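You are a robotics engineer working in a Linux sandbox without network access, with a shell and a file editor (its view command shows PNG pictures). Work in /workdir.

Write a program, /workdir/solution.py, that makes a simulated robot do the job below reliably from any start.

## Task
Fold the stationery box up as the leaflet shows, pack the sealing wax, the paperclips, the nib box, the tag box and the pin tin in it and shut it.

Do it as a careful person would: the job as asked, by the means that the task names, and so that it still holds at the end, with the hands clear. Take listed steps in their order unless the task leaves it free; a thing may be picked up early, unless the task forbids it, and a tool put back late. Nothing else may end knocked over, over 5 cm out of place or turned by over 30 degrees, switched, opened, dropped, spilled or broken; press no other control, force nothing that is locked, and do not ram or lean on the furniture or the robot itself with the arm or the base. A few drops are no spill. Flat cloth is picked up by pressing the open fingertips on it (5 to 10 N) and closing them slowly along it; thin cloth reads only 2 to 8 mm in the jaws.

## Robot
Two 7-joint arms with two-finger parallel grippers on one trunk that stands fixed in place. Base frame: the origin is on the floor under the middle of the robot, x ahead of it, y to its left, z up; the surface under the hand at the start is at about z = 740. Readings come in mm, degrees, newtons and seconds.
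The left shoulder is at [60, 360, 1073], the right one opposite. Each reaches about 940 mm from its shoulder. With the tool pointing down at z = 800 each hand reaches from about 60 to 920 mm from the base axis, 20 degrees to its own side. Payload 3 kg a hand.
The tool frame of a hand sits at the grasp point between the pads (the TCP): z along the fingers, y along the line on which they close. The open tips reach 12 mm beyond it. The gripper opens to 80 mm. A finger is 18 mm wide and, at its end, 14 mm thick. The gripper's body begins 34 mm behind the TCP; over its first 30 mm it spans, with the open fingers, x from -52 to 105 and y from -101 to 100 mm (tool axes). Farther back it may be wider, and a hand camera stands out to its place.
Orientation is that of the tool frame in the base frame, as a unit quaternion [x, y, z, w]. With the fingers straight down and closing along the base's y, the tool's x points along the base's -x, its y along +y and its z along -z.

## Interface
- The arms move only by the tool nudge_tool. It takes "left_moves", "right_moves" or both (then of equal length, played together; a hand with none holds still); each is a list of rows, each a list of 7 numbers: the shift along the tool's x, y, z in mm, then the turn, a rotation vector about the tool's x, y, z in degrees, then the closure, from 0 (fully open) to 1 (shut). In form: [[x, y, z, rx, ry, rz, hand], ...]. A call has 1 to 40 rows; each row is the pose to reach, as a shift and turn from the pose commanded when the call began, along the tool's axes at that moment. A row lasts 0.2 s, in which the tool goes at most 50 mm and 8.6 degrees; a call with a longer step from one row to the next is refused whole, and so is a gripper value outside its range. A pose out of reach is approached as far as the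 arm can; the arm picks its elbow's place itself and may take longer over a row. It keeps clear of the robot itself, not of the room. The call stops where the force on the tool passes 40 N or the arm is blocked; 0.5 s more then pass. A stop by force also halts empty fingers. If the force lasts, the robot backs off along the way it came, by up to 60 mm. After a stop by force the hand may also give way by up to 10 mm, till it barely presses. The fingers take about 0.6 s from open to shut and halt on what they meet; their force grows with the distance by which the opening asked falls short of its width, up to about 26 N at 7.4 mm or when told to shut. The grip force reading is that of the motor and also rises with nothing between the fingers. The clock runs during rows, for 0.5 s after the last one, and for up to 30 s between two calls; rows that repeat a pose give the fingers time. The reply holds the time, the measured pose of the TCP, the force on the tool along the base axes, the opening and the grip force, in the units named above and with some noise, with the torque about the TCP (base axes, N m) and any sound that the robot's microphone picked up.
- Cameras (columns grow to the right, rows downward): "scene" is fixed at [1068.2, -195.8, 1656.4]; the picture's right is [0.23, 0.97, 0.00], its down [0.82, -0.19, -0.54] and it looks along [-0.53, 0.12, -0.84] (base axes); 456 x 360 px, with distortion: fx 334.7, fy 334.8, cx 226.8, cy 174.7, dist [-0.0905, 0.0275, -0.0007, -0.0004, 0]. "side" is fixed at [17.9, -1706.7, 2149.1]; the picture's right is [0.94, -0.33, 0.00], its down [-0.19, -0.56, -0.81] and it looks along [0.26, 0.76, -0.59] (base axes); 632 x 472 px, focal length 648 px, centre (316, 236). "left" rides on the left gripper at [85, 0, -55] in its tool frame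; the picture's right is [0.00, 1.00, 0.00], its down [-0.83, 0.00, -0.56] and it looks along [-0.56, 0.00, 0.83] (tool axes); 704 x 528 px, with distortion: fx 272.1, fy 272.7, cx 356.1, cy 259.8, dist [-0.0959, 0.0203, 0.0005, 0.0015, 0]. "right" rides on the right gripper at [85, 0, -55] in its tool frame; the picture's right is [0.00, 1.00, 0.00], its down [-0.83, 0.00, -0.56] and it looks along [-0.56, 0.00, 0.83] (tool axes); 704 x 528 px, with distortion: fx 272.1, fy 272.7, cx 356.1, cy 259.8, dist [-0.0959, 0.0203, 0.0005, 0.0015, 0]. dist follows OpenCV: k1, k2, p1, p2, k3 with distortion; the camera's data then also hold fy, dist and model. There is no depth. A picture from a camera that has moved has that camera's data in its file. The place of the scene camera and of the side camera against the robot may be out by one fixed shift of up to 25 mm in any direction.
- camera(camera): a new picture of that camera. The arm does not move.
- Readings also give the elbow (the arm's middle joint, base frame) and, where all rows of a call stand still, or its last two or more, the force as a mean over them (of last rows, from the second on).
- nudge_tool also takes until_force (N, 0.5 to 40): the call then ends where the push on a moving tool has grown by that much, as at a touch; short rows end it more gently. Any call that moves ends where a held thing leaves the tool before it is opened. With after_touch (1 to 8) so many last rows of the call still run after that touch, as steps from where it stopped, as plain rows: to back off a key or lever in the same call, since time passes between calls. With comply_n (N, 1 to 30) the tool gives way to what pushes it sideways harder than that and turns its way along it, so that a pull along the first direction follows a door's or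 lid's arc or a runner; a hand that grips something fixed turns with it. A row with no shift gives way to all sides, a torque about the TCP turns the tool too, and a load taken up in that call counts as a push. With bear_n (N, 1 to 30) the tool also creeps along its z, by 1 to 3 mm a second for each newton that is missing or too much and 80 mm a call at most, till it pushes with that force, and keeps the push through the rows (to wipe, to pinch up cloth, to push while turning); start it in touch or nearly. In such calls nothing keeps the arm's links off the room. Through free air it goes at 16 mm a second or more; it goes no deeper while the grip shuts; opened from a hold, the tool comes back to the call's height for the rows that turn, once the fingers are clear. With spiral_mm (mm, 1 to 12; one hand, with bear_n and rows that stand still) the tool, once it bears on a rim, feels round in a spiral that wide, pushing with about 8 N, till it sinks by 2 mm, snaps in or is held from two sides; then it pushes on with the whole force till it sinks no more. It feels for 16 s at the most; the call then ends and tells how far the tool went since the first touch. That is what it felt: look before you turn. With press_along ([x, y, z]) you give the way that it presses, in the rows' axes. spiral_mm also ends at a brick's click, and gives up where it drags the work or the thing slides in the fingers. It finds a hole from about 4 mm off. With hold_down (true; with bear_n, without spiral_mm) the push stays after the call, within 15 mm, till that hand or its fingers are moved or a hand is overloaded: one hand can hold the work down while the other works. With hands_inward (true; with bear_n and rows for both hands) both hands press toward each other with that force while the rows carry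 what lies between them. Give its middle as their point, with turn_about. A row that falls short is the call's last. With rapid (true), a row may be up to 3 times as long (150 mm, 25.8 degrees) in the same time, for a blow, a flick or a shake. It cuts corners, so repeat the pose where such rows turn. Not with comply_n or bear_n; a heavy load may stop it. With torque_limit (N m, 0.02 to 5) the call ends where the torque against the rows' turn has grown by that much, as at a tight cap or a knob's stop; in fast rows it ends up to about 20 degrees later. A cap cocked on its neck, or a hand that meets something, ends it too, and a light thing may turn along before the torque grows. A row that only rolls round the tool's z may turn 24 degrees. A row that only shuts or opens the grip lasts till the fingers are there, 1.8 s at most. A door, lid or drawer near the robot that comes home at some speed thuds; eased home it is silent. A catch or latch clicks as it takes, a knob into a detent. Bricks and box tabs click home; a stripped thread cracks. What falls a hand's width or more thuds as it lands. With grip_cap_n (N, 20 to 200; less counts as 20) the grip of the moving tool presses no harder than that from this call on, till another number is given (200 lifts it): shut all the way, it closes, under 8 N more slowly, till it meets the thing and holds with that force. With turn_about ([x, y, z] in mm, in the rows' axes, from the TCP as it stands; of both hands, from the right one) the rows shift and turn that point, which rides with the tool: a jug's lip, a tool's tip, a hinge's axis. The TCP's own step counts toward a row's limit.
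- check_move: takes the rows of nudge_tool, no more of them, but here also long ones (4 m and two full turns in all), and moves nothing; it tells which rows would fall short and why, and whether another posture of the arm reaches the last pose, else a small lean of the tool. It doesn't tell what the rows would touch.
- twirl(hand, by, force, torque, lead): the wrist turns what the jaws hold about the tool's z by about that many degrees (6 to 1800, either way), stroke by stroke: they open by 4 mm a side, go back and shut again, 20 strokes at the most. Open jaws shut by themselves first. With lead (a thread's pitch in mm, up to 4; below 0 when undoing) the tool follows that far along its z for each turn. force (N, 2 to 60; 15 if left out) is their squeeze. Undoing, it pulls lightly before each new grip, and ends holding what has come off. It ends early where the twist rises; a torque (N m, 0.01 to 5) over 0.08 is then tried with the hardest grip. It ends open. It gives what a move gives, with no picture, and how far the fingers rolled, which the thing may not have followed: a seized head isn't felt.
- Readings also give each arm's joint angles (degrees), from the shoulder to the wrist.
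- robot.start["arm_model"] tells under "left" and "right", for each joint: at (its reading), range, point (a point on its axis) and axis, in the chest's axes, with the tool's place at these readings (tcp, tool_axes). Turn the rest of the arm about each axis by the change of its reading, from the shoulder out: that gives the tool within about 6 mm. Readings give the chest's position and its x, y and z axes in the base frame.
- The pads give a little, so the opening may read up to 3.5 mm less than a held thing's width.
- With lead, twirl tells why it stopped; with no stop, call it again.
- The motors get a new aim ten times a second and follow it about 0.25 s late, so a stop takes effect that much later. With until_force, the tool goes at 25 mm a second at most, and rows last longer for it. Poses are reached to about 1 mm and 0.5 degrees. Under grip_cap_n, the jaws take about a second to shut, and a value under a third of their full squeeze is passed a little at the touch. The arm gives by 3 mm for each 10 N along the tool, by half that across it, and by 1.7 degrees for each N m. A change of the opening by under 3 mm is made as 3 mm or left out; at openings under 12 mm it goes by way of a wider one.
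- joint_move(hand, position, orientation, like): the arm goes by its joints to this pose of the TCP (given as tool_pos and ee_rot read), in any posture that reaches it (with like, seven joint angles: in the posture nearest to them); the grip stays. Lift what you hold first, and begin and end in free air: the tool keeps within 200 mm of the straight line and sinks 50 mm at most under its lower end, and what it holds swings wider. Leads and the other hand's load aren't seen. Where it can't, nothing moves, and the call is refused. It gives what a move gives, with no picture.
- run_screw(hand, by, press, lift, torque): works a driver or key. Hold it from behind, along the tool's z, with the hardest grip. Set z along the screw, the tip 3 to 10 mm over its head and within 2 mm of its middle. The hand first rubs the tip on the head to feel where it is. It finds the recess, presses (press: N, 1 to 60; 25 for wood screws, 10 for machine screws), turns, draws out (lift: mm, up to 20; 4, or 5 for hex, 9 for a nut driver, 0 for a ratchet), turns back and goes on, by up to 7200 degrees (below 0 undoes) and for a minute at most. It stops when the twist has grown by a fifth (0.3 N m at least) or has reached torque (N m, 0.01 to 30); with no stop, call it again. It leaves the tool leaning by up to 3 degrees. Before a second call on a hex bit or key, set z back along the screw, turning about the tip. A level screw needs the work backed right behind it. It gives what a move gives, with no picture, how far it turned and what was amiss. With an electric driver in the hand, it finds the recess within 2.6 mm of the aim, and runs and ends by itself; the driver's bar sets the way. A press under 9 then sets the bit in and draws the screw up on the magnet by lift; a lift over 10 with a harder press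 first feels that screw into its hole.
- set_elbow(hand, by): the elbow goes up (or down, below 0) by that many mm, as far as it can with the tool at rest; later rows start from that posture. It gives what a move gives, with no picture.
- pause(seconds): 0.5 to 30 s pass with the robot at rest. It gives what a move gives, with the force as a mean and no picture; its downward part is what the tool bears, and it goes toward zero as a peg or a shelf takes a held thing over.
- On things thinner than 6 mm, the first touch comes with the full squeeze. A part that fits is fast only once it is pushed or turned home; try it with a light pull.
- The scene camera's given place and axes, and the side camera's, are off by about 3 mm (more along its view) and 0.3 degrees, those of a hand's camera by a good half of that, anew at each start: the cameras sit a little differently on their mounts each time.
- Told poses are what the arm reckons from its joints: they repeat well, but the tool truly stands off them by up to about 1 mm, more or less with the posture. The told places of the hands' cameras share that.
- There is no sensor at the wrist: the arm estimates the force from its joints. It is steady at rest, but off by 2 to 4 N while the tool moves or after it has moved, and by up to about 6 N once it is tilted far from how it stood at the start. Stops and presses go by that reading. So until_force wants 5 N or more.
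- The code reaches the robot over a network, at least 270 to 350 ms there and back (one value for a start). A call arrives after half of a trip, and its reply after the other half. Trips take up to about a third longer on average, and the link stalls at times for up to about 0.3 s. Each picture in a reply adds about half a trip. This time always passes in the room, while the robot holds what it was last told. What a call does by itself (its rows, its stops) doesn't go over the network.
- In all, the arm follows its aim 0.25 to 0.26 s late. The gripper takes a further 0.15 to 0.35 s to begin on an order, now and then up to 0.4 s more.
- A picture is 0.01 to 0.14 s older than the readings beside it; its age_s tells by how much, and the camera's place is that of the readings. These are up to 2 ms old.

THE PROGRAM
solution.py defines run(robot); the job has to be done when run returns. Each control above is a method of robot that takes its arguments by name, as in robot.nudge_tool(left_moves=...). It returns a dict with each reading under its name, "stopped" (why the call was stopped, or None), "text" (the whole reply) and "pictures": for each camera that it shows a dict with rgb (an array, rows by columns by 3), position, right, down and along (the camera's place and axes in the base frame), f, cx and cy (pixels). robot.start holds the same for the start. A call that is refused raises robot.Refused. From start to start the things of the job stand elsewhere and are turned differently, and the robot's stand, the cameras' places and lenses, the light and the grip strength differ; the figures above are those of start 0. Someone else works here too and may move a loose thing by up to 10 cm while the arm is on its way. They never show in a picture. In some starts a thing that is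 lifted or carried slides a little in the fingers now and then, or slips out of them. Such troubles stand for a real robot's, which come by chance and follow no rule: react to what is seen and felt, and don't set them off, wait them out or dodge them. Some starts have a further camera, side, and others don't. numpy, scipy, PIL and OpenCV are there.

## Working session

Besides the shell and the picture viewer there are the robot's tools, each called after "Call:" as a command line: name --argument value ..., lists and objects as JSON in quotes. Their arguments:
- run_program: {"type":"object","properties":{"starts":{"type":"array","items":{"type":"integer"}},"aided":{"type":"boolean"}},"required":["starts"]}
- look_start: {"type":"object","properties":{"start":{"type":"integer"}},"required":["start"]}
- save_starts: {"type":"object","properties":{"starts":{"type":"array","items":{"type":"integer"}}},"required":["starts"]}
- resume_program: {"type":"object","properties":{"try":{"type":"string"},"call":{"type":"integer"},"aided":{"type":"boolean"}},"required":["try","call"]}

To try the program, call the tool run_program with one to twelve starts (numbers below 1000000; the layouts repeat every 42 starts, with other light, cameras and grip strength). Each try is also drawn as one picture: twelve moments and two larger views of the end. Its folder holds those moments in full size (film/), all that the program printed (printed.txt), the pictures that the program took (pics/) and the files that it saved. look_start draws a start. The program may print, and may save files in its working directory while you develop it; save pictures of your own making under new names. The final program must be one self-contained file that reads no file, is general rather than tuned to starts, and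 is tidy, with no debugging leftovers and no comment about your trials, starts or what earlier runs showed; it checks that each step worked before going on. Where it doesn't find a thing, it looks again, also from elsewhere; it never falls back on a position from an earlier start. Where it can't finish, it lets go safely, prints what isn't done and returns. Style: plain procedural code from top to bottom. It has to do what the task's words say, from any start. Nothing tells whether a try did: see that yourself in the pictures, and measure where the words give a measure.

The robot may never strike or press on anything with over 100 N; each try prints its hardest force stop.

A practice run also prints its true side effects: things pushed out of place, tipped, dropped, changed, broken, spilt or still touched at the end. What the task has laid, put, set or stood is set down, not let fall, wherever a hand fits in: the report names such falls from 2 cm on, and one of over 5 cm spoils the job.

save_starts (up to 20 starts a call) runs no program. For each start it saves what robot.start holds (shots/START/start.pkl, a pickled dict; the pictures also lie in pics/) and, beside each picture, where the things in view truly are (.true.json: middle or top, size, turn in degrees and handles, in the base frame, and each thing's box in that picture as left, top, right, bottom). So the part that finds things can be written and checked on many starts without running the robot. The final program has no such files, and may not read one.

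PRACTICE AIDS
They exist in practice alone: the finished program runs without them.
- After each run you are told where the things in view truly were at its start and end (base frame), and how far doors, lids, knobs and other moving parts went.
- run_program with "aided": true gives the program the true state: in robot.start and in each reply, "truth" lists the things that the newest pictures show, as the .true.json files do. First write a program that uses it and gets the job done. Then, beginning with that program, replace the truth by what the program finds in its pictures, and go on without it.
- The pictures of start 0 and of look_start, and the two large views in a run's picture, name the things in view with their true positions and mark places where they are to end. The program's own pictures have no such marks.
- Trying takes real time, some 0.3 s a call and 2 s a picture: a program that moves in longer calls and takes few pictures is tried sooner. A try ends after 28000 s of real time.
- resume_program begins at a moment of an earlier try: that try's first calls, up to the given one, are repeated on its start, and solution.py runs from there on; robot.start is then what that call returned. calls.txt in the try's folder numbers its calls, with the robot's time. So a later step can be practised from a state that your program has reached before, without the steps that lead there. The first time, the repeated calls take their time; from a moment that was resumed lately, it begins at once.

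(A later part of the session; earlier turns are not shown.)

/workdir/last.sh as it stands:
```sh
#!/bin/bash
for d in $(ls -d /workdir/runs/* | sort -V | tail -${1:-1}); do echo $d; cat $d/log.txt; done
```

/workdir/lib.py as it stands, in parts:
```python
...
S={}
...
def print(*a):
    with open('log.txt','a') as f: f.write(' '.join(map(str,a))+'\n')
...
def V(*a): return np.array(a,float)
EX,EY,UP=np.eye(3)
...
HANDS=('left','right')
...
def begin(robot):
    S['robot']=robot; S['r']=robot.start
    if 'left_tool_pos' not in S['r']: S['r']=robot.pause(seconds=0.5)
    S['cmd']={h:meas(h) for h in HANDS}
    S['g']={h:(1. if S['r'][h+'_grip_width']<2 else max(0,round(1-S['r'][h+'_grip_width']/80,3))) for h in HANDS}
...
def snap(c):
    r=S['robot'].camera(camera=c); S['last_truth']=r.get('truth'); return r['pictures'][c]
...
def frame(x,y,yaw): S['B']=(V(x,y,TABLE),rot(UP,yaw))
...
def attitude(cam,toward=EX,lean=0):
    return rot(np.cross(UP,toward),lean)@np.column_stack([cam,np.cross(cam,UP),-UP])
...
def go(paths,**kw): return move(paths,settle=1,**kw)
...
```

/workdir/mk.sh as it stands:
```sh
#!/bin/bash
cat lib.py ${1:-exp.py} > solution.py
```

Call:
resume_program --try "061_start0" --call 172 --aided true

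```text
start 0: the program ran to its end; ended at 680 s after 76 calls; force stops 0; side effects: vr box lid is still touched; picture: runs/071_start0/film.png
truly, at the start (base frame, mm): stationery box middle [556.0, -35.0, 741.0], turned -8.0 degrees; sealing wax middle [571.0, -381.0, 749.0], turned -118.0 degrees; stationery box inside top [556.0, -33.0, 743.0], turned -8.0 degrees; paperclips middle [728.0, -227.0, 750.0], turned -100.0 degrees; nib box middle [554.0, 385.0, 749.0], turned 87.0 degrees; tag box middle [782.0, 302.0, 749.0], turned -51.0 degrees; pin tin middle [695.0, -416.0, 750.0], turned -120.0 degrees; stationery box lid middle [586.0, 169.0, 741.0], turned to 0.0 degrees (shut 90.0, open 0.0); stationery box back wall middle [571.0, 70.0, 741.0], turned to -0.0 degrees (shut 90.0, open 0.0); stationery box left lid wing middle [477.0, 188.0, 741.0], turned to 0.0 degrees (shut 90.0, open 0.0); stationery box left back ear middle [452.0, 87.0, 741.0], turned to 0.0 degrees (shut 90.0, open 0.0); stationery box inner wall middle [532.0, -193.0, 741.0], turned to 0.0 degrees (shut 90.0, open 0.0); stationery box lid flap middle [599.0, 264.0, 741.0], turned to 0.0 degrees (shut 90.0, open 0.0); stationery box wall top middle [536.0, -166.0, 741.0], turned to -0.0 degrees (shut 90.0, open 0.0); stationery box right lid wing middle [695.0, 156.0, 741.0], turned to 0.0 degrees (shut 90.0, open 0.0); stationery box right back ear middle [690.0, 52.0, 741.0], turned to 0.0 degrees (shut 90.0, open 0.0)
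truly, at the end (base frame, mm): stationery box middle [537.0, -299.0, 741.0], turned -7.0 degrees; sealing wax middle [566.0, -436.0, 749.0], turned -117.0 degrees; stationery box inside top [537.0, -297.0, 743.0], turned -7.0 degrees; paperclips middle [708.0, -176.0, 750.0], turned -101.0 degrees; nib box middle [554.0, 385.0, 749.0], turned 87.0 degrees; tag box middle [782.0, 302.0, 749.0], turned -51.0 degrees; pin tin middle [695.0, -416.0, 750.0], turned -120.0 degrees; stationery box wall top middle [528.0, -377.0, 790.0], turned to 80.1 degrees (shut 90.0, open 0.0); stationery box lid middle [551.0, -184.0, 859.0], turned to 23.6 degrees (shut 90.0, open 0.0); stationery box inner wall middle [528.0, -373.0, 767.0], turned to 98.9 degrees (shut 90.0, open 0.0); stationery box front wall middle [527.0, -380.0, 766.0], turned to 89.5 degrees (shut 90.0, open 0.0); stationery box back wall middle [548.0, -206.0, 762.0], turned to 59.4 degrees (shut 90.0, open 0.0); stationery box lid flap middle [550.0, -193.0, 941.0], turned to 77.2 degrees (shut 90.0, open 0.0); stationery box left lid wing middle [457.0, -191.0, 864.0], turned to 89.3 degrees (shut 90.0, open 0.0); stationery box right lid wing middle [642.0, -213.0, 864.0], turned to 83.4 degrees (shut 90.0, open 0.0); stationery box left side middle [441.0, -287.0, 766.0], turned to 89.9 degrees (shut 90.0, open 0.0)
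truly, parts that move: stationery box lid turns from 90 (shut) to 0 (open) degrees: 0 at the start, 0 to 41.9 on the way, 23.6 at the end; stationery box back wall turns from 90 (shut) to 0 (open) degrees: -0 at the start, -0 to 90.5 on the way, 59.4 at the end; stationery box left lid wing turns from 90 (shut) to 0 (open) degrees: 0 at the start, 0 to 91.2 on the way, 89.3 at the end; stationery box left back ear turns from 90 (shut) to 0 (open) degrees: 0 at the start, 0 to 154.2 on the way, 90.2 at the end; stationery box inner wall turns from 90 (shut) to 0 (open) degrees: 0 at the start, 0 to 98.9 on the way, 98.9 at the end; stationery box lid flap turns from 90 (shut) to 0 (open) degrees: 0 at the start, 0 to 133.1 on the way, 77.2 at the end; stationery box wall top turns from 90 (shut) to 0 (open) degrees: -0 at the start, -0 to 80.1 on the way, 80.1 at the end; stationery box right lid wing turns from 90 (shut) to 0 (open) degrees: 0 at the start, 0 to 91.4 on the way, 83.4 at the end
```

```bash
cd /workdir && ./last.sh | tail -22
```

```text
579.3 30 8 | l [-0.2 242.8 107.2] F[0.3 1.9 -0.3] | @564,-40,-11 fw=90 iw=99 l=7 lbe=90 lfp=77 llw=90 ls=90 rlw=82 wt=80
581.9 45 12 | l [-0.3 198.9 144.7] F[1.2 4.5 1.7] | @564,-41,-11 fw=90 iw=99 l=12 lbe=90 lfp=77 llw=90 ls=90 rlw=82 wt=80
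584.2 60 15 | l [-0.4 148.6 164.9] F[-0.3 3.2 -1.0] | @564,-40,-11 fw=90 iw=99 l=19 lbe=90 lfp=77 llw=90 ls=90 rlw=82 wt=80
586.7 75 20 | l [0.3 92.6 174.0] F[0.1 1.8 1.1] | @564,-40,-11 fw=90 iw=99 l=18 lbe=90 lfp=77 llw=90 ls=90 rlw=82 wt=80
589.0 88 28 | l [-0.1 44.8 146.1] F[0.2 2.8 1.9] | @564,-41,-11 fw=90 iw=99 l=24 lbe=90 lfp=77 llw=90 ls=90 rlw=82 wt=80
591.3 90 44 | l [0.0 42.3 99.5] F[0.5 1.7 8.0] | @564,-41,-11 bw=90 fw=90 iw=99 l=42 lfp=77 llw=90 ls=90 rlw=82 wt=80
596.3 left | l [-0.2 42.1 97.1] F[0.8 0.2 0.5] | @551,-189,-8 fw=90 iw=99 l=21 lbe=90 lfp=77 llw=89 ls=90 rlw=83 wt=80
599.5 72 | l [0.5 24.3 69.4] F[0.4 1.2 1.9] | @551,-190,-8 bw=51 fw=90 iw=99 l=21 lbe=90 lfp=77 llw=89 ls=90 wt=80
604.4 tuck 90 | l [-5.7 174.7 69.4] F[0.5 0.5 1.5] | r [0.2 -81.7 72.0] F[2.1 -1.2 -1.3] | @550,-192,-8 bw=51 fw=90 iw=99 l=21 lbe=90 lfp=77 llw=89 rlw=83 wt=80
605.9 tuck 100 | l [-5.6 174.8 69.4] F[0.4 0.5 1.6] | r [-0.6 -77.1 70.9] F[2.3 -0.3 -1.6] | @550,-192,-8 bw=51 fw=90 iw=99 l=21 lbe=90 lfp=77 llw=89 rlw=83 wt=80
607.5 tuck 108 | l [-5.6 174.7 69.4] F[0.5 0.5 1.5] | r [0.0 -73.3 69.9] F[2.5 0.0 -0.1] | @550,-192,-8 bw=51 fw=90 iw=99 l=21 lbe=90 lfp=77 llw=89 rlw=83 wt=80
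624.6 74 | l [-0.7 23.1 65.4] F[0.2 1.1 0.6] | r [0.2 -75.3 62.5] F[2.6 -0.2 -1.2] | @540,-290,-8 bw=68 fw=90 iw=99 l=25 lbe=90 llw=89 ls=90 rbe=88 wt=80
626.3 77 | l [-0.8 22.3 62.0] F[0.4 1.1 0.3] | r [0.4 -76.5 56.2] F[2.1 0.1 -1.8] | @540,-290,-8 bw=68 fw=90 iw=99 l=25 lbe=90 ls=90 rbe=88 rs=89 wt=80
627.8 80 | l [-0.7 21.5 58.6] F[0.8 0.4 1.2] | r [0.2 -76.3 55.0] F[1.8 -0.5 -1.4] | @540,-291,-8 bw=68 fw=90 iw=99 l=25 lbe=90 ls=90 rbe=88 rs=89 wt=80
632.2 horn off | l [-0.6 21.5 58.7] F[-0.4 -0.1 1.6] | @539,-293,-8 bw=67 fw=90 iw=99 l=25 lbe=90 llw=89 rbe=88 rlw=83 wt=80
634.1 86 | l [-0.2 20.2 51.8] F[1.1 0.8 2.3] | @538,-296,-7 bw=67 fw=90 iw=99 l=25 lbe=90 llw=89 rbe=88 rlw=83 wt=80
636.0 91 | l [0.1 20.2 46.0] F[-0.5 1.4 1.1] | @538,-296,-7 bw=67 fw=90 iw=99 l=25 lbe=90 llw=89 rbe=88 rlw=83 wt=80
638.0 97 | l [0.3 20.8 39.1] F[1.0 0.4 1.3] | @538,-296,-7 bw=67 fw=90 iw=99 l=25 lbe=90 llw=89 ls=90 rbe=88 wt=80
643.9 dwell | l [0.3 20.8 39.2] F[0.9 0.4 1.3] | @538,-296,-7 bw=67 fw=90 iw=99 l=25 lbe=90 llw=89 ls=90 rbe=88 wt=80
646.1 up | l [-0.6 21.6 59.9] F[-0.4 2.8 -1.7] | @537,-298,-7 bw=65 fw=90 iw=99 l=25 lbe=90 llw=89 rbe=88 rlw=83 wt=80
647.8 up | l [-0.2 40.8 93.6] F[0.4 0.4 -0.2] | @537,-299,-7 bw=59 fw=90 iw=99 l=24 lfp=77 llw=89 ls=90 rlw=83 wt=80
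   seen scene @537,-299,-7 bw=59 fw=90 iw=99 l=24 lfp=77 llw=89 ls=90 rlw=83 wt=80
```

```bash
cd /workdir
python3 - <<'E'
import pickle,json,glob,numpy as np
s=pickle.load(open('shots/0/start.pkl','rb'))
print(s.keys()); print(json.dumps(s['arm_model']))
print(s['text'][-900:])
for k in range(42):
    s=pickle.load(open(f'shots/{k}/start.pkl','rb')); T={}
    for f in glob.glob(f'shots/{k}/pics/*.true.json'):
        for t in json.load(open(f))['things']: T[t['name']]=t
    b=T['stationery box']; c=np.array(b['centre'][:2]); y=np.radians(b['yaw']); R=np.array([[np.cos(y),-np.sin(y)],[np.sin(y),np.cos(y)]])
    print(k,c.astype(int),int(b['yaw']),int(b['centre'][2]),'side' in s['pictures'],[ (n[:3],*(R.T@(np.array(T[n]['centre'][:2])-c)).round().astype(int).tolist()) for n in('sealing wax','paperclips','pin tin','nib box','tag box') if n in T], s['chest position'][2])
E
```

```text
dict_keys(['stopped', 'text', 't', 'left_tool_pos', 'left_ee_rot', 'left_force', 'left_moment', 'left_grip_width', 'left_grip_force', 'left_joint angles', 'left_elbow', 'right_tool_pos', 'right_ee_rot', 'right_force', 'right_moment', 'right_grip_width', 'right_grip_force', 'right_joint angles', 'right_elbow', 'chest position', 'chest axes', 'pictures', 'arm_model'])
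{"left": {"at": [19.77, 0.38, 4.77, 125.73, 0.1, 53.93, 24.6], "range": [[-164.0, 164.0], [-99.0, 99.0], [-164.0, 164.0], [6.0, 174.0], [-164.0, 164.0], [-33.0, 179.0], [-209.0, 119.0]], "point": [[60.0, 360.0, 0.0], [60.0, 360.0, 0.0], [62.0, 359.3, 316.0], [137.0, 325.0, 315.4], [463.4, 175.9, 155.7], [463.4, 175.9, 155.7], [543.3, 139.3, 48.7]], "axis": [[0.0, 0.0, -1.0], [0.3383, 0.941, 0.0], [-0.0063, 0.0023, -1.0], [0.4153, 0.9097, -0.0006], [-0.7347, 0.3358, 0.5894], [0.4143, 0.9101, -0.002], [0.0016, 0.0015, 1.0]], "slides": [false, false, false, false, false, false, false], "tcp": [543.2, 139.1, -51.3], "tool_axes": [[-1.0, -0.0021, 0.0016], [-0.0021, 1.0, -0.0015], [-0.0016, -0.0015, -1.0]]}, "right": {"at": [1.46, -8.03, 0.35, 139.06, 0.06, 48.93, 1.78], "range": [[-164.0, 164.0], [-99.0, 99.0], [-164.0, 164.0], [6.0, 174.0], [-164.0, 164.0], [-33.0, 179.0], [-209.0, 119.0]], "point": [[60.0, -360.0, 0.0], [60.0, -360.0, 0.0], [15.9, -361.1, 312.9], [97.5, -358.5, 324.4], [441.2, -347.9, 134.6], [441.2, -347.9, 134.6], [529.2, -345.2, 27.7]], "axis": [[0.0, 0.0, 1.0], [-0.0254, 0.9997, 0.0], [-0.1396, -0.0036, 0.9902], [-0.0315, 0.9995, -0.0009], [0.754, 0.0232, -0.6564], [-0.0307, 0.9995, 0.0], [0.0007, 0.0, -1.0]], "slides": [false, false, false, false, false, false, false], "tcp": [529.3, -345.2, -72.3], "tool_axes": [[-1.0, 0.0003, -0.0007], [0.0003, 1.0, 0.0], [0.0007, 0.0, -1.0]]}}
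t: 0.0
left_tool_pos: [543.2, 139.0, 1021.7]
left_ee_rot: [-0.001, 1.0, -0.001, -0.001]
left_force: [0.0, 0.0, 0.0]
left_moment: [0.0, 0.0, 0.0]
left_grip_width: 80.0
left_grip_force: 0.2
left_joint angles: [19.8, 0.4, 4.8, 125.7, 0.1, 53.9, 24.6]
left_elbow: [137.1, 325.0, 1387.9]
right_tool_pos: [529.4, -345.4, 1000.8]
right_ee_rot: [0.0, 1.0, 0.0, 0.0]
right_force: [0.0, 0.0, 0.0]
right_moment: [0.0, 0.0, 0.0]
right_grip_width: 80.0
right_grip_force: 0.1
right_joint angles: [1.5, -8.0, 0.3, 139.1, 0.1, 48.9, 1.8]
right_elbow: [97.0, -359.0, 1396.8]
chest position: [-0.0, 0.1, 1073.0]
chest axes: [[1.0, -0.0004, 0.0], [0.0004, 1.0, 0.0], [0.0, 0.0, 1.0]]
0 [556 -35] -8 741 True [('sea', 63, -341), ('pap', 197, -166), ('pin', 191, -358), ('nib', -60, 416), ('tag', 177, 365)] 1073.0
1 [680 249] 123 741 True [('sea', -345, 256), ('pap', -355, 397), ('pin', -521, 269), ('nib', 284, -88), ('tag', 168, -266)] 1072.9
2 [592 225] 150 741 True [('sea', -117, 432), ('pap', -236, 311), ('pin', -229, 513), ('nib', 275, -233), ('tag', 114, -239)] 1073.0
3 [676 169] 29 741 True [('sea', -221, -450), ('pap', -36, -265), ('pin', -92, -387), ('nib', 204, 429), ('tag', 211, 183)] 1072.9
4 [ 555 -100] -10 741 True [('sea', 111, -289), ('pap', -6, -239), ('pin', 159, -189), ('nib', -94, 446), ('tag', 74, 444)] 1073.1
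5 [574  23] 18 741 True [('sea', -46, -255), ('pap', 100, -255), ('pin', -191, -311), ('nib', 3, 443), ('tag', 173, 339)] 1072.9
6 [654 146] -159 741 True [('sea', 219, 387), ('pap', 29, 537), ('pin', 123, 398), ('nib', -128, -328), ('tag', -151, -214)] 1073.1
7 [711 138] -6 741 True [('sea', 137, -345), ('pap', -27, -315), ('pin', 133, -235), ('nib', -219, 461), ('tag', -198, 342)] 1072.8
8 [644  79] 4 741 True [('sea', 37, -344), ('pap', -57, -264), ('pin', -177, -234), ('nib', -51, 479), ('tag', -9, 403)] 1072.9
9 [551 229] -171 741 True [('sea', 52, 458), ('pap', -54, 481), ('pin', -19, 593), ('nib', 87, -231), ('tag', -141, -258)] 1073.0
10 [576  35] -10 741 True [('sea', 159, -488), ('pap', 151, -308), ('pin', 13, -246), ('nib', -94, 383), ('tag', 104, 422)] 1073.1
11 [593 110] -176 741 True [('sea', 108, 432), ('pap', -159, 517), ('pin', -4, 542), ('nib', -44, -324), ('tag', -135, -264)] 1073.0
12 [602 -35] 25 741 True [('sea', -88, -309), ('pap', -224, -124), ('pin', -253, -219), ('nib', 282, 275), ('tag', 218, 337)] 1072.9
13 [659  28] -4 741 True [('sea', 59, -251), ('pap', 195, -281), ('pin', -73, -254), ('nib', -207, 411), ('tag', -77, 519)] 1073.0
14 [596 -14] -178 741 True [('sea', 122, 371), ('pap', -188, 349), ('pin', -108, 472), ('nib', 45, -369), ('tag', -88, -247)] 1072.8
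15 [ 580 -117] -29 741 True [('sea', 123, -276), ('pap', 203, -109), ('pin', -18, -244), ('nib', -131, 355), ('tag', -75, 478)] 1073.1
16 [671  15] 34 741 True [('sea', -208, -188), ('pap', -51, -244), ('pin', -317, -295), ('nib', 151, 435), ('tag', 347, 262)] 1073.2
17 [621 -53] 26 741 True [('sea', -254, -190), ('pap', -174, -314), ('pin', -20, -287), ('nib', 125, 385), ('tag', 198, 310)] 1072.9
18 [619  37] 3 741 True [('sea', -16, -261), ('pap', 9, -378), ('pin', 97, -370), ('nib', -73, 413), ('tag', 136, 407)] 1073.0
19 [538 103] -148 741 True [('sea', 247, 246), ('pap', 210, 553), ('pin', 319, 352), ('nib', -170, -223), ('tag', -65, -293)] 1073.1
20 [588 119] -8 741 True [('sea', 15, -322), ('pap', 92, -450), ('pin', -50, -249), ('nib', -56, 449), ('tag', -131, 380)] 1072.9
21 [689 -12] 15 741 True [('sea', -215, -177), ('pap', -53, -315), ('pin', -196, -322), ('nib', 210, 418), ('tag', -52, 395)] 1073.0
22 [700 -35] -12 741 True [('sea', -87, -243), ('pap', 100, -368), ('pin', -94, -332), ('nib', -185, 214), ('tag', -138, 344)] 1073.1
23 [579  39] 52 741 True [('sea', -188, -162), ('pap', -90, -280), ('pin', -132, -363), ('nib', 167, 326), ('tag', 371, 194)] 1073.0
24 [620   1] 14 741 True [('sea', -217, -90), ('pap', -64, -243), ('pin', -228, -326), ('nib', -26, 387), ('tag', 2, 575)] 1073.1
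25 [541 148] 5 741 True [('sea', 59, -286), ('pap', 124, -446), ('pin', -59, -379), ('nib', -62, 383), ('tag', 34, 400)] 1073.0
26 [674  42] -5 741 True [('sea', 15, -300), ('pap', 102, -246), ('pin', 94, -364), ('nib', -140, 406), ('tag', -40, 390)] 1073.0
27 [626 100] 15 741 True [('sea', -7, -290), ('pap', 100, -349), ('pin', -100, -426), ('nib', 3, 386), ('tag', 260, 292)] 1073.0
28 [597 123] 45 741 True [('sea', -113, -303), ('pap', 50, -261), ('pin', -197, -136), ('nib', 228, 336), ('tag', 336, 296)] 1073.0
29 [607 -90] -9 741 True [('sea', 183, -246), ('pap', -45, -248), ('pin', -47, -364), ('nib', -168, 431), ('tag', -158, 335)] 1073.0
30 [569 106] 18 741 True [('sea', -153, -230), ('pap', -122, -367), ('pin', -21, -275), ('nib', 16, 387), ('tag', 225, 321)] 1073.1
31 [651 188] 17 741 True [('sea', -50, -258), ('pap', -129, -446), ('pin', -46, -342), ('nib', 14, 473), ('tag', 273, 364)] 1073.0
32 [593 -21] -16 741 True [('sea', 9, -296), ('pap', 165, -233), ('pin', 107, -381), ('nib', 23, 465), ('tag', -160, 346)] 1073.2
33 [603 -66] 19 741 True [('sea', 44, -347), ('pap', -47, -279), ('pin', -137, -201), ('nib', 222, 263), ('tag', 94, 439)] 1073.0
34 [582 119] -162 741 True [('sea', 224, 331), ('pap', 230, 445), ('pin', 101, 474), ('nib', 27, -255), ('tag', -77, -239)] 1073.0
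35 [543  69] 15 741 True [('sea', -35, -297), ('pap', -165, -344), ('pin', 99, -311), ('nib', 218, 276), ('tag', 2, 398)] 1072.9
36 [628  87] 17 741 True [('sea', 67, -400), ('pap', -78, -352), ('pin', -49, -248), ('nib', 166, 333), ('tag', 132, 462)] 1073.0
37 [ 561 -123] -26 741 True [('sea', 221, -164), ('pap', -42, -259), ('pin', 56, -321), ('nib', -298, 458), ('tag', -185, 370)] 1073.1
38 [559 320] 170 741 True [('sea', -123, 365), ('pap', 31, 395), ('pin', -32, 621), ('nib', -52, -277), ('tag', 144, -223)] 1073.0
39 [581 169] 20 741 True [('sea', -111, -253), ('pap', -11, -308), ('pin', -133, -337), ('nib', 140, 430), ('tag', 212, 324)] 1073.0
40 [678  -5] 33 741 True [('sea', -151, -196), ('pap', -77, -260), ('pin', 116, -225), ('nib', 184, 378), ('tag', 327, 432)] 1072.9
41 [609 133] 33 741 True [('sea', -137, -204), ('pap', -113, -381), ('pin', -260, -346), ('nib', 252, 161), ('tag', 179, 343)] 1073.1
```

View /workdir/pics/lay0.png

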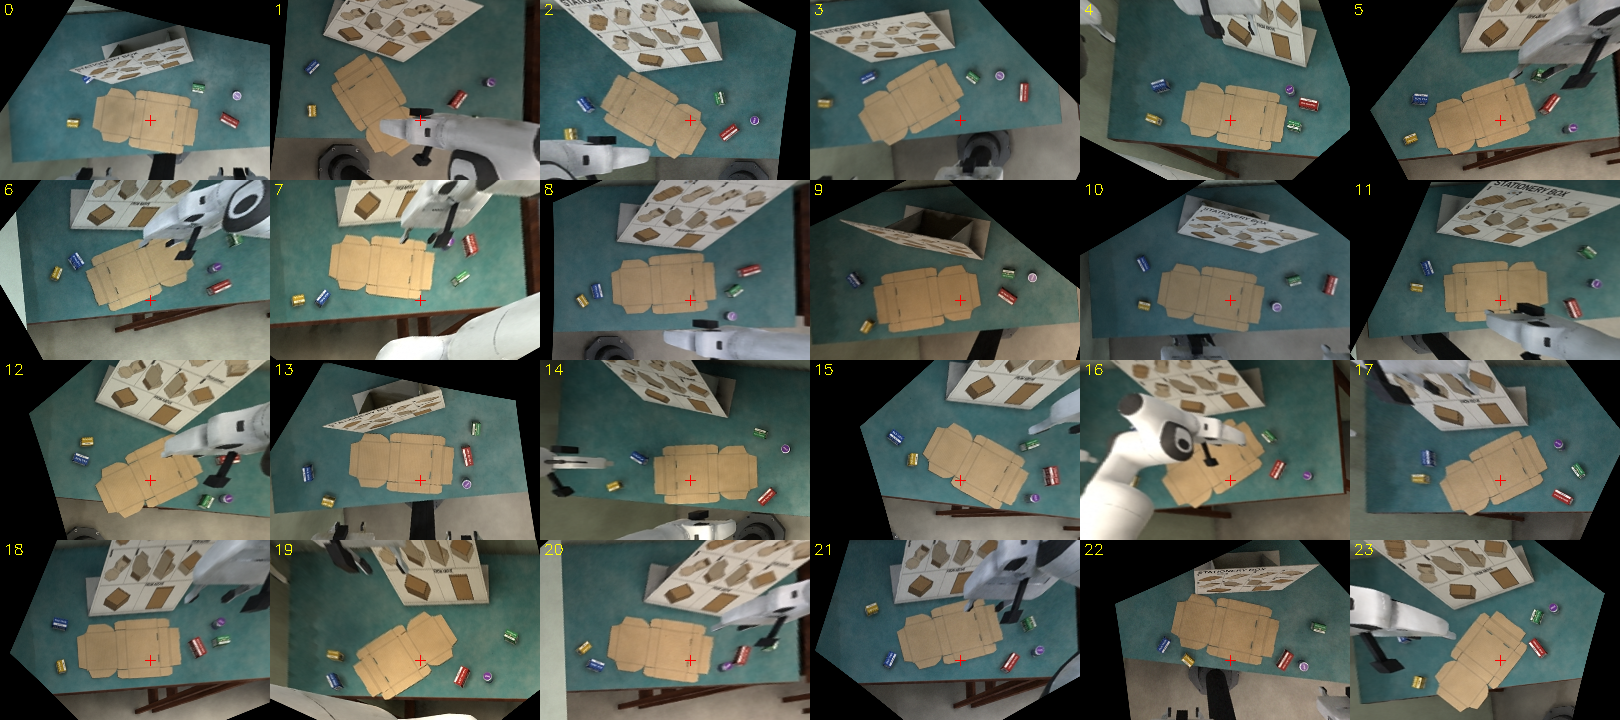

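```bash
cd /workdir
cat > data.py <<'E'
import pickle,json,glob,numpy as np
def load(k):
    s=pickle.load(open(f'shots/{k}/start.pkl','rb')); T={}
    for f in glob.glob(f'shots/{k}/pics/*.true.json'):
        for t in json.load(open(f))['things']: T[t['name']]=t
    return s,T
E
python3 - <<'E'
from data import *
import cv2
P={h:[] for h in('left','right')};D=[]
ims=[]
for k in range(46):
    s,T=load(k)
    for h in P: P[h].append(s[h+'_tool_pos']+s[h+'_joint angles'])
    for n,h in(('sealing wax',-1),('paperclips',-1),('pin tin',-1),('nib box',1),('tag box',1)):
        c=T[n]['centre']; D.append((round(np.hypot(c[0]-60,c[1]-360*h)),k,n,c[:2]))
    if k<20: ims.append(cv2.resize(s['pictures']['left' if k%2 else 'right']['rgb'],(352,264),interpolation=cv2.INTER_AREA))
for h in P: print(h,np.min(P[h],0),np.max(P[h],0))
print(sorted(D)[-8:],sorted(D)[:3]); print({k:(v if k!='rgb' else v.shape) for k,v in s['pictures']['left'].items()})
cv2.imwrite('pics/m5.png',np.vstack([np.hstack(ims[i:i+5]) for i in range(0,20,5)])[...,::-1])
E
```

```text
left [ 4.142e+02  1.280e+02  9.739e+02 -1.010e+01 -3.510e+01 -8.000e-01
  1.080e+02 -1.900e+00  4.490e+01 -9.500e+00] [ 639.4  437.9 1079.1   20.5   18.4    7.5  156.4    2.7   64.3   25.7]
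right [ 4.067e+02 -5.846e+02  9.756e+02 -3.240e+01 -2.450e+01 -4.000e-01
  9.510e+01 -1.900e+00  4.880e+01 -3.230e+01] [ 666.2   17.  1078.4   34.7   21.6    9.6  154.3    3.2   66.9   39.5]
[(768, 27, 'paperclips', [813.0, -211.0]), (772, 1, 'tag box', [812.0, 535.0]), (772, 43, 'tag box', [812.0, 535.0]), (780, 13, 'paperclips', [834.0, -266.0]), (789, 31, 'tag box', [806.0, 616.0]), (799, 7, 'pin tin', [819.0, -110.0]), (827, 28, 'paperclips', [817.0, -26.0]), (869, 40, 'pin tin', [898.0, -131.0])] [(351, 37, 'paperclips', [410.0, -337.0]), (365, 23, 'nib box', [425.0, 371.0]), (378, 9, 'nib box', [429.0, 444.0])]
{'position': array([ 388. ,  288.2, 1034. ]), 'right': array([ 7.0e-04,  1.0e+00, -1.9e-03]), 'down': array([8.262e-01, 5.000e-04, 5.634e-01]), 'along': array([ 0.5634, -0.0019, -0.8262]), 'f': 272.1, 'cx': 356.1, 'cy': 259.8, 'fy': 272.7, 'dist': array([-0.0959,  0.0203,  0.0005,  0.0015,  0.    ]), 'model': 'radial', 'age_s': 0.021, 'rgb': (528, 704, 3)}
```

View /workdir/pics/m5.png

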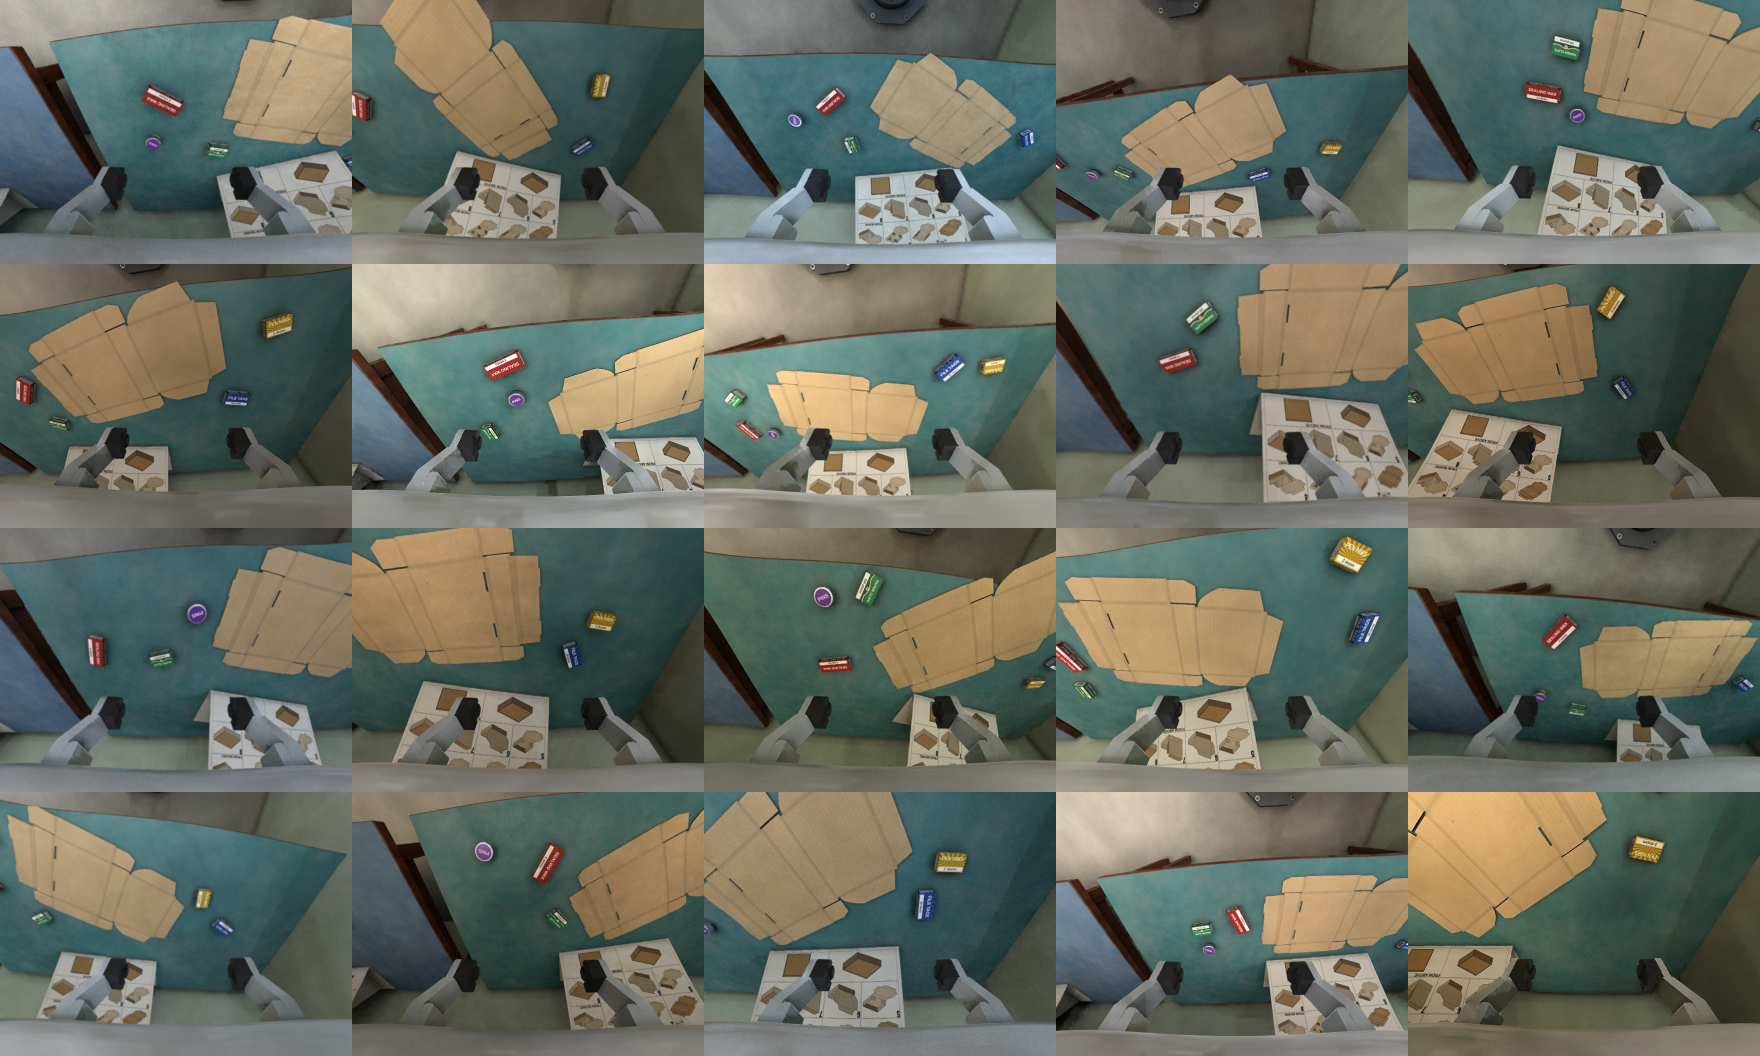

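```bash
cd /workdir && cat > exp.py <<'E'
def main(robot):
    begin(robot); frame(0,0,0)
    for x,y0,y,z,out in((480,60,250,1090,0),(520,0,230,980,0),(600,60,260,1020,1)):
        go({h:[(V(x,y0+s*y,z),attitude(s*EY if out else -EX),0)] for h,s in(('left',1),('right',-1))})
        for h in HANDS: snap(h); print(h,S['r'][h+'_joint angles'],S['r'][h+'_elbow'],S['r'][h+'_tool_pos'])
    for h,like in(('left',[-10,0,25,130,0,50,15]),('right',[-10,0,25,130,0,50,15])):
        s=1 if h=='left' else -1
        r=robot.joint_move(hand=h,position=[520,230*s,980],orientation=[0,1,0,0],like=like)
        print(r['t'],r[h+'_joint angles'],r[h+'_elbow'],r[h+'_tool_pos'],r[h+'_ee_rot'],r['stopped'])
    print(r['text'])
E
./mk.sh
```

```text
(no output)
```

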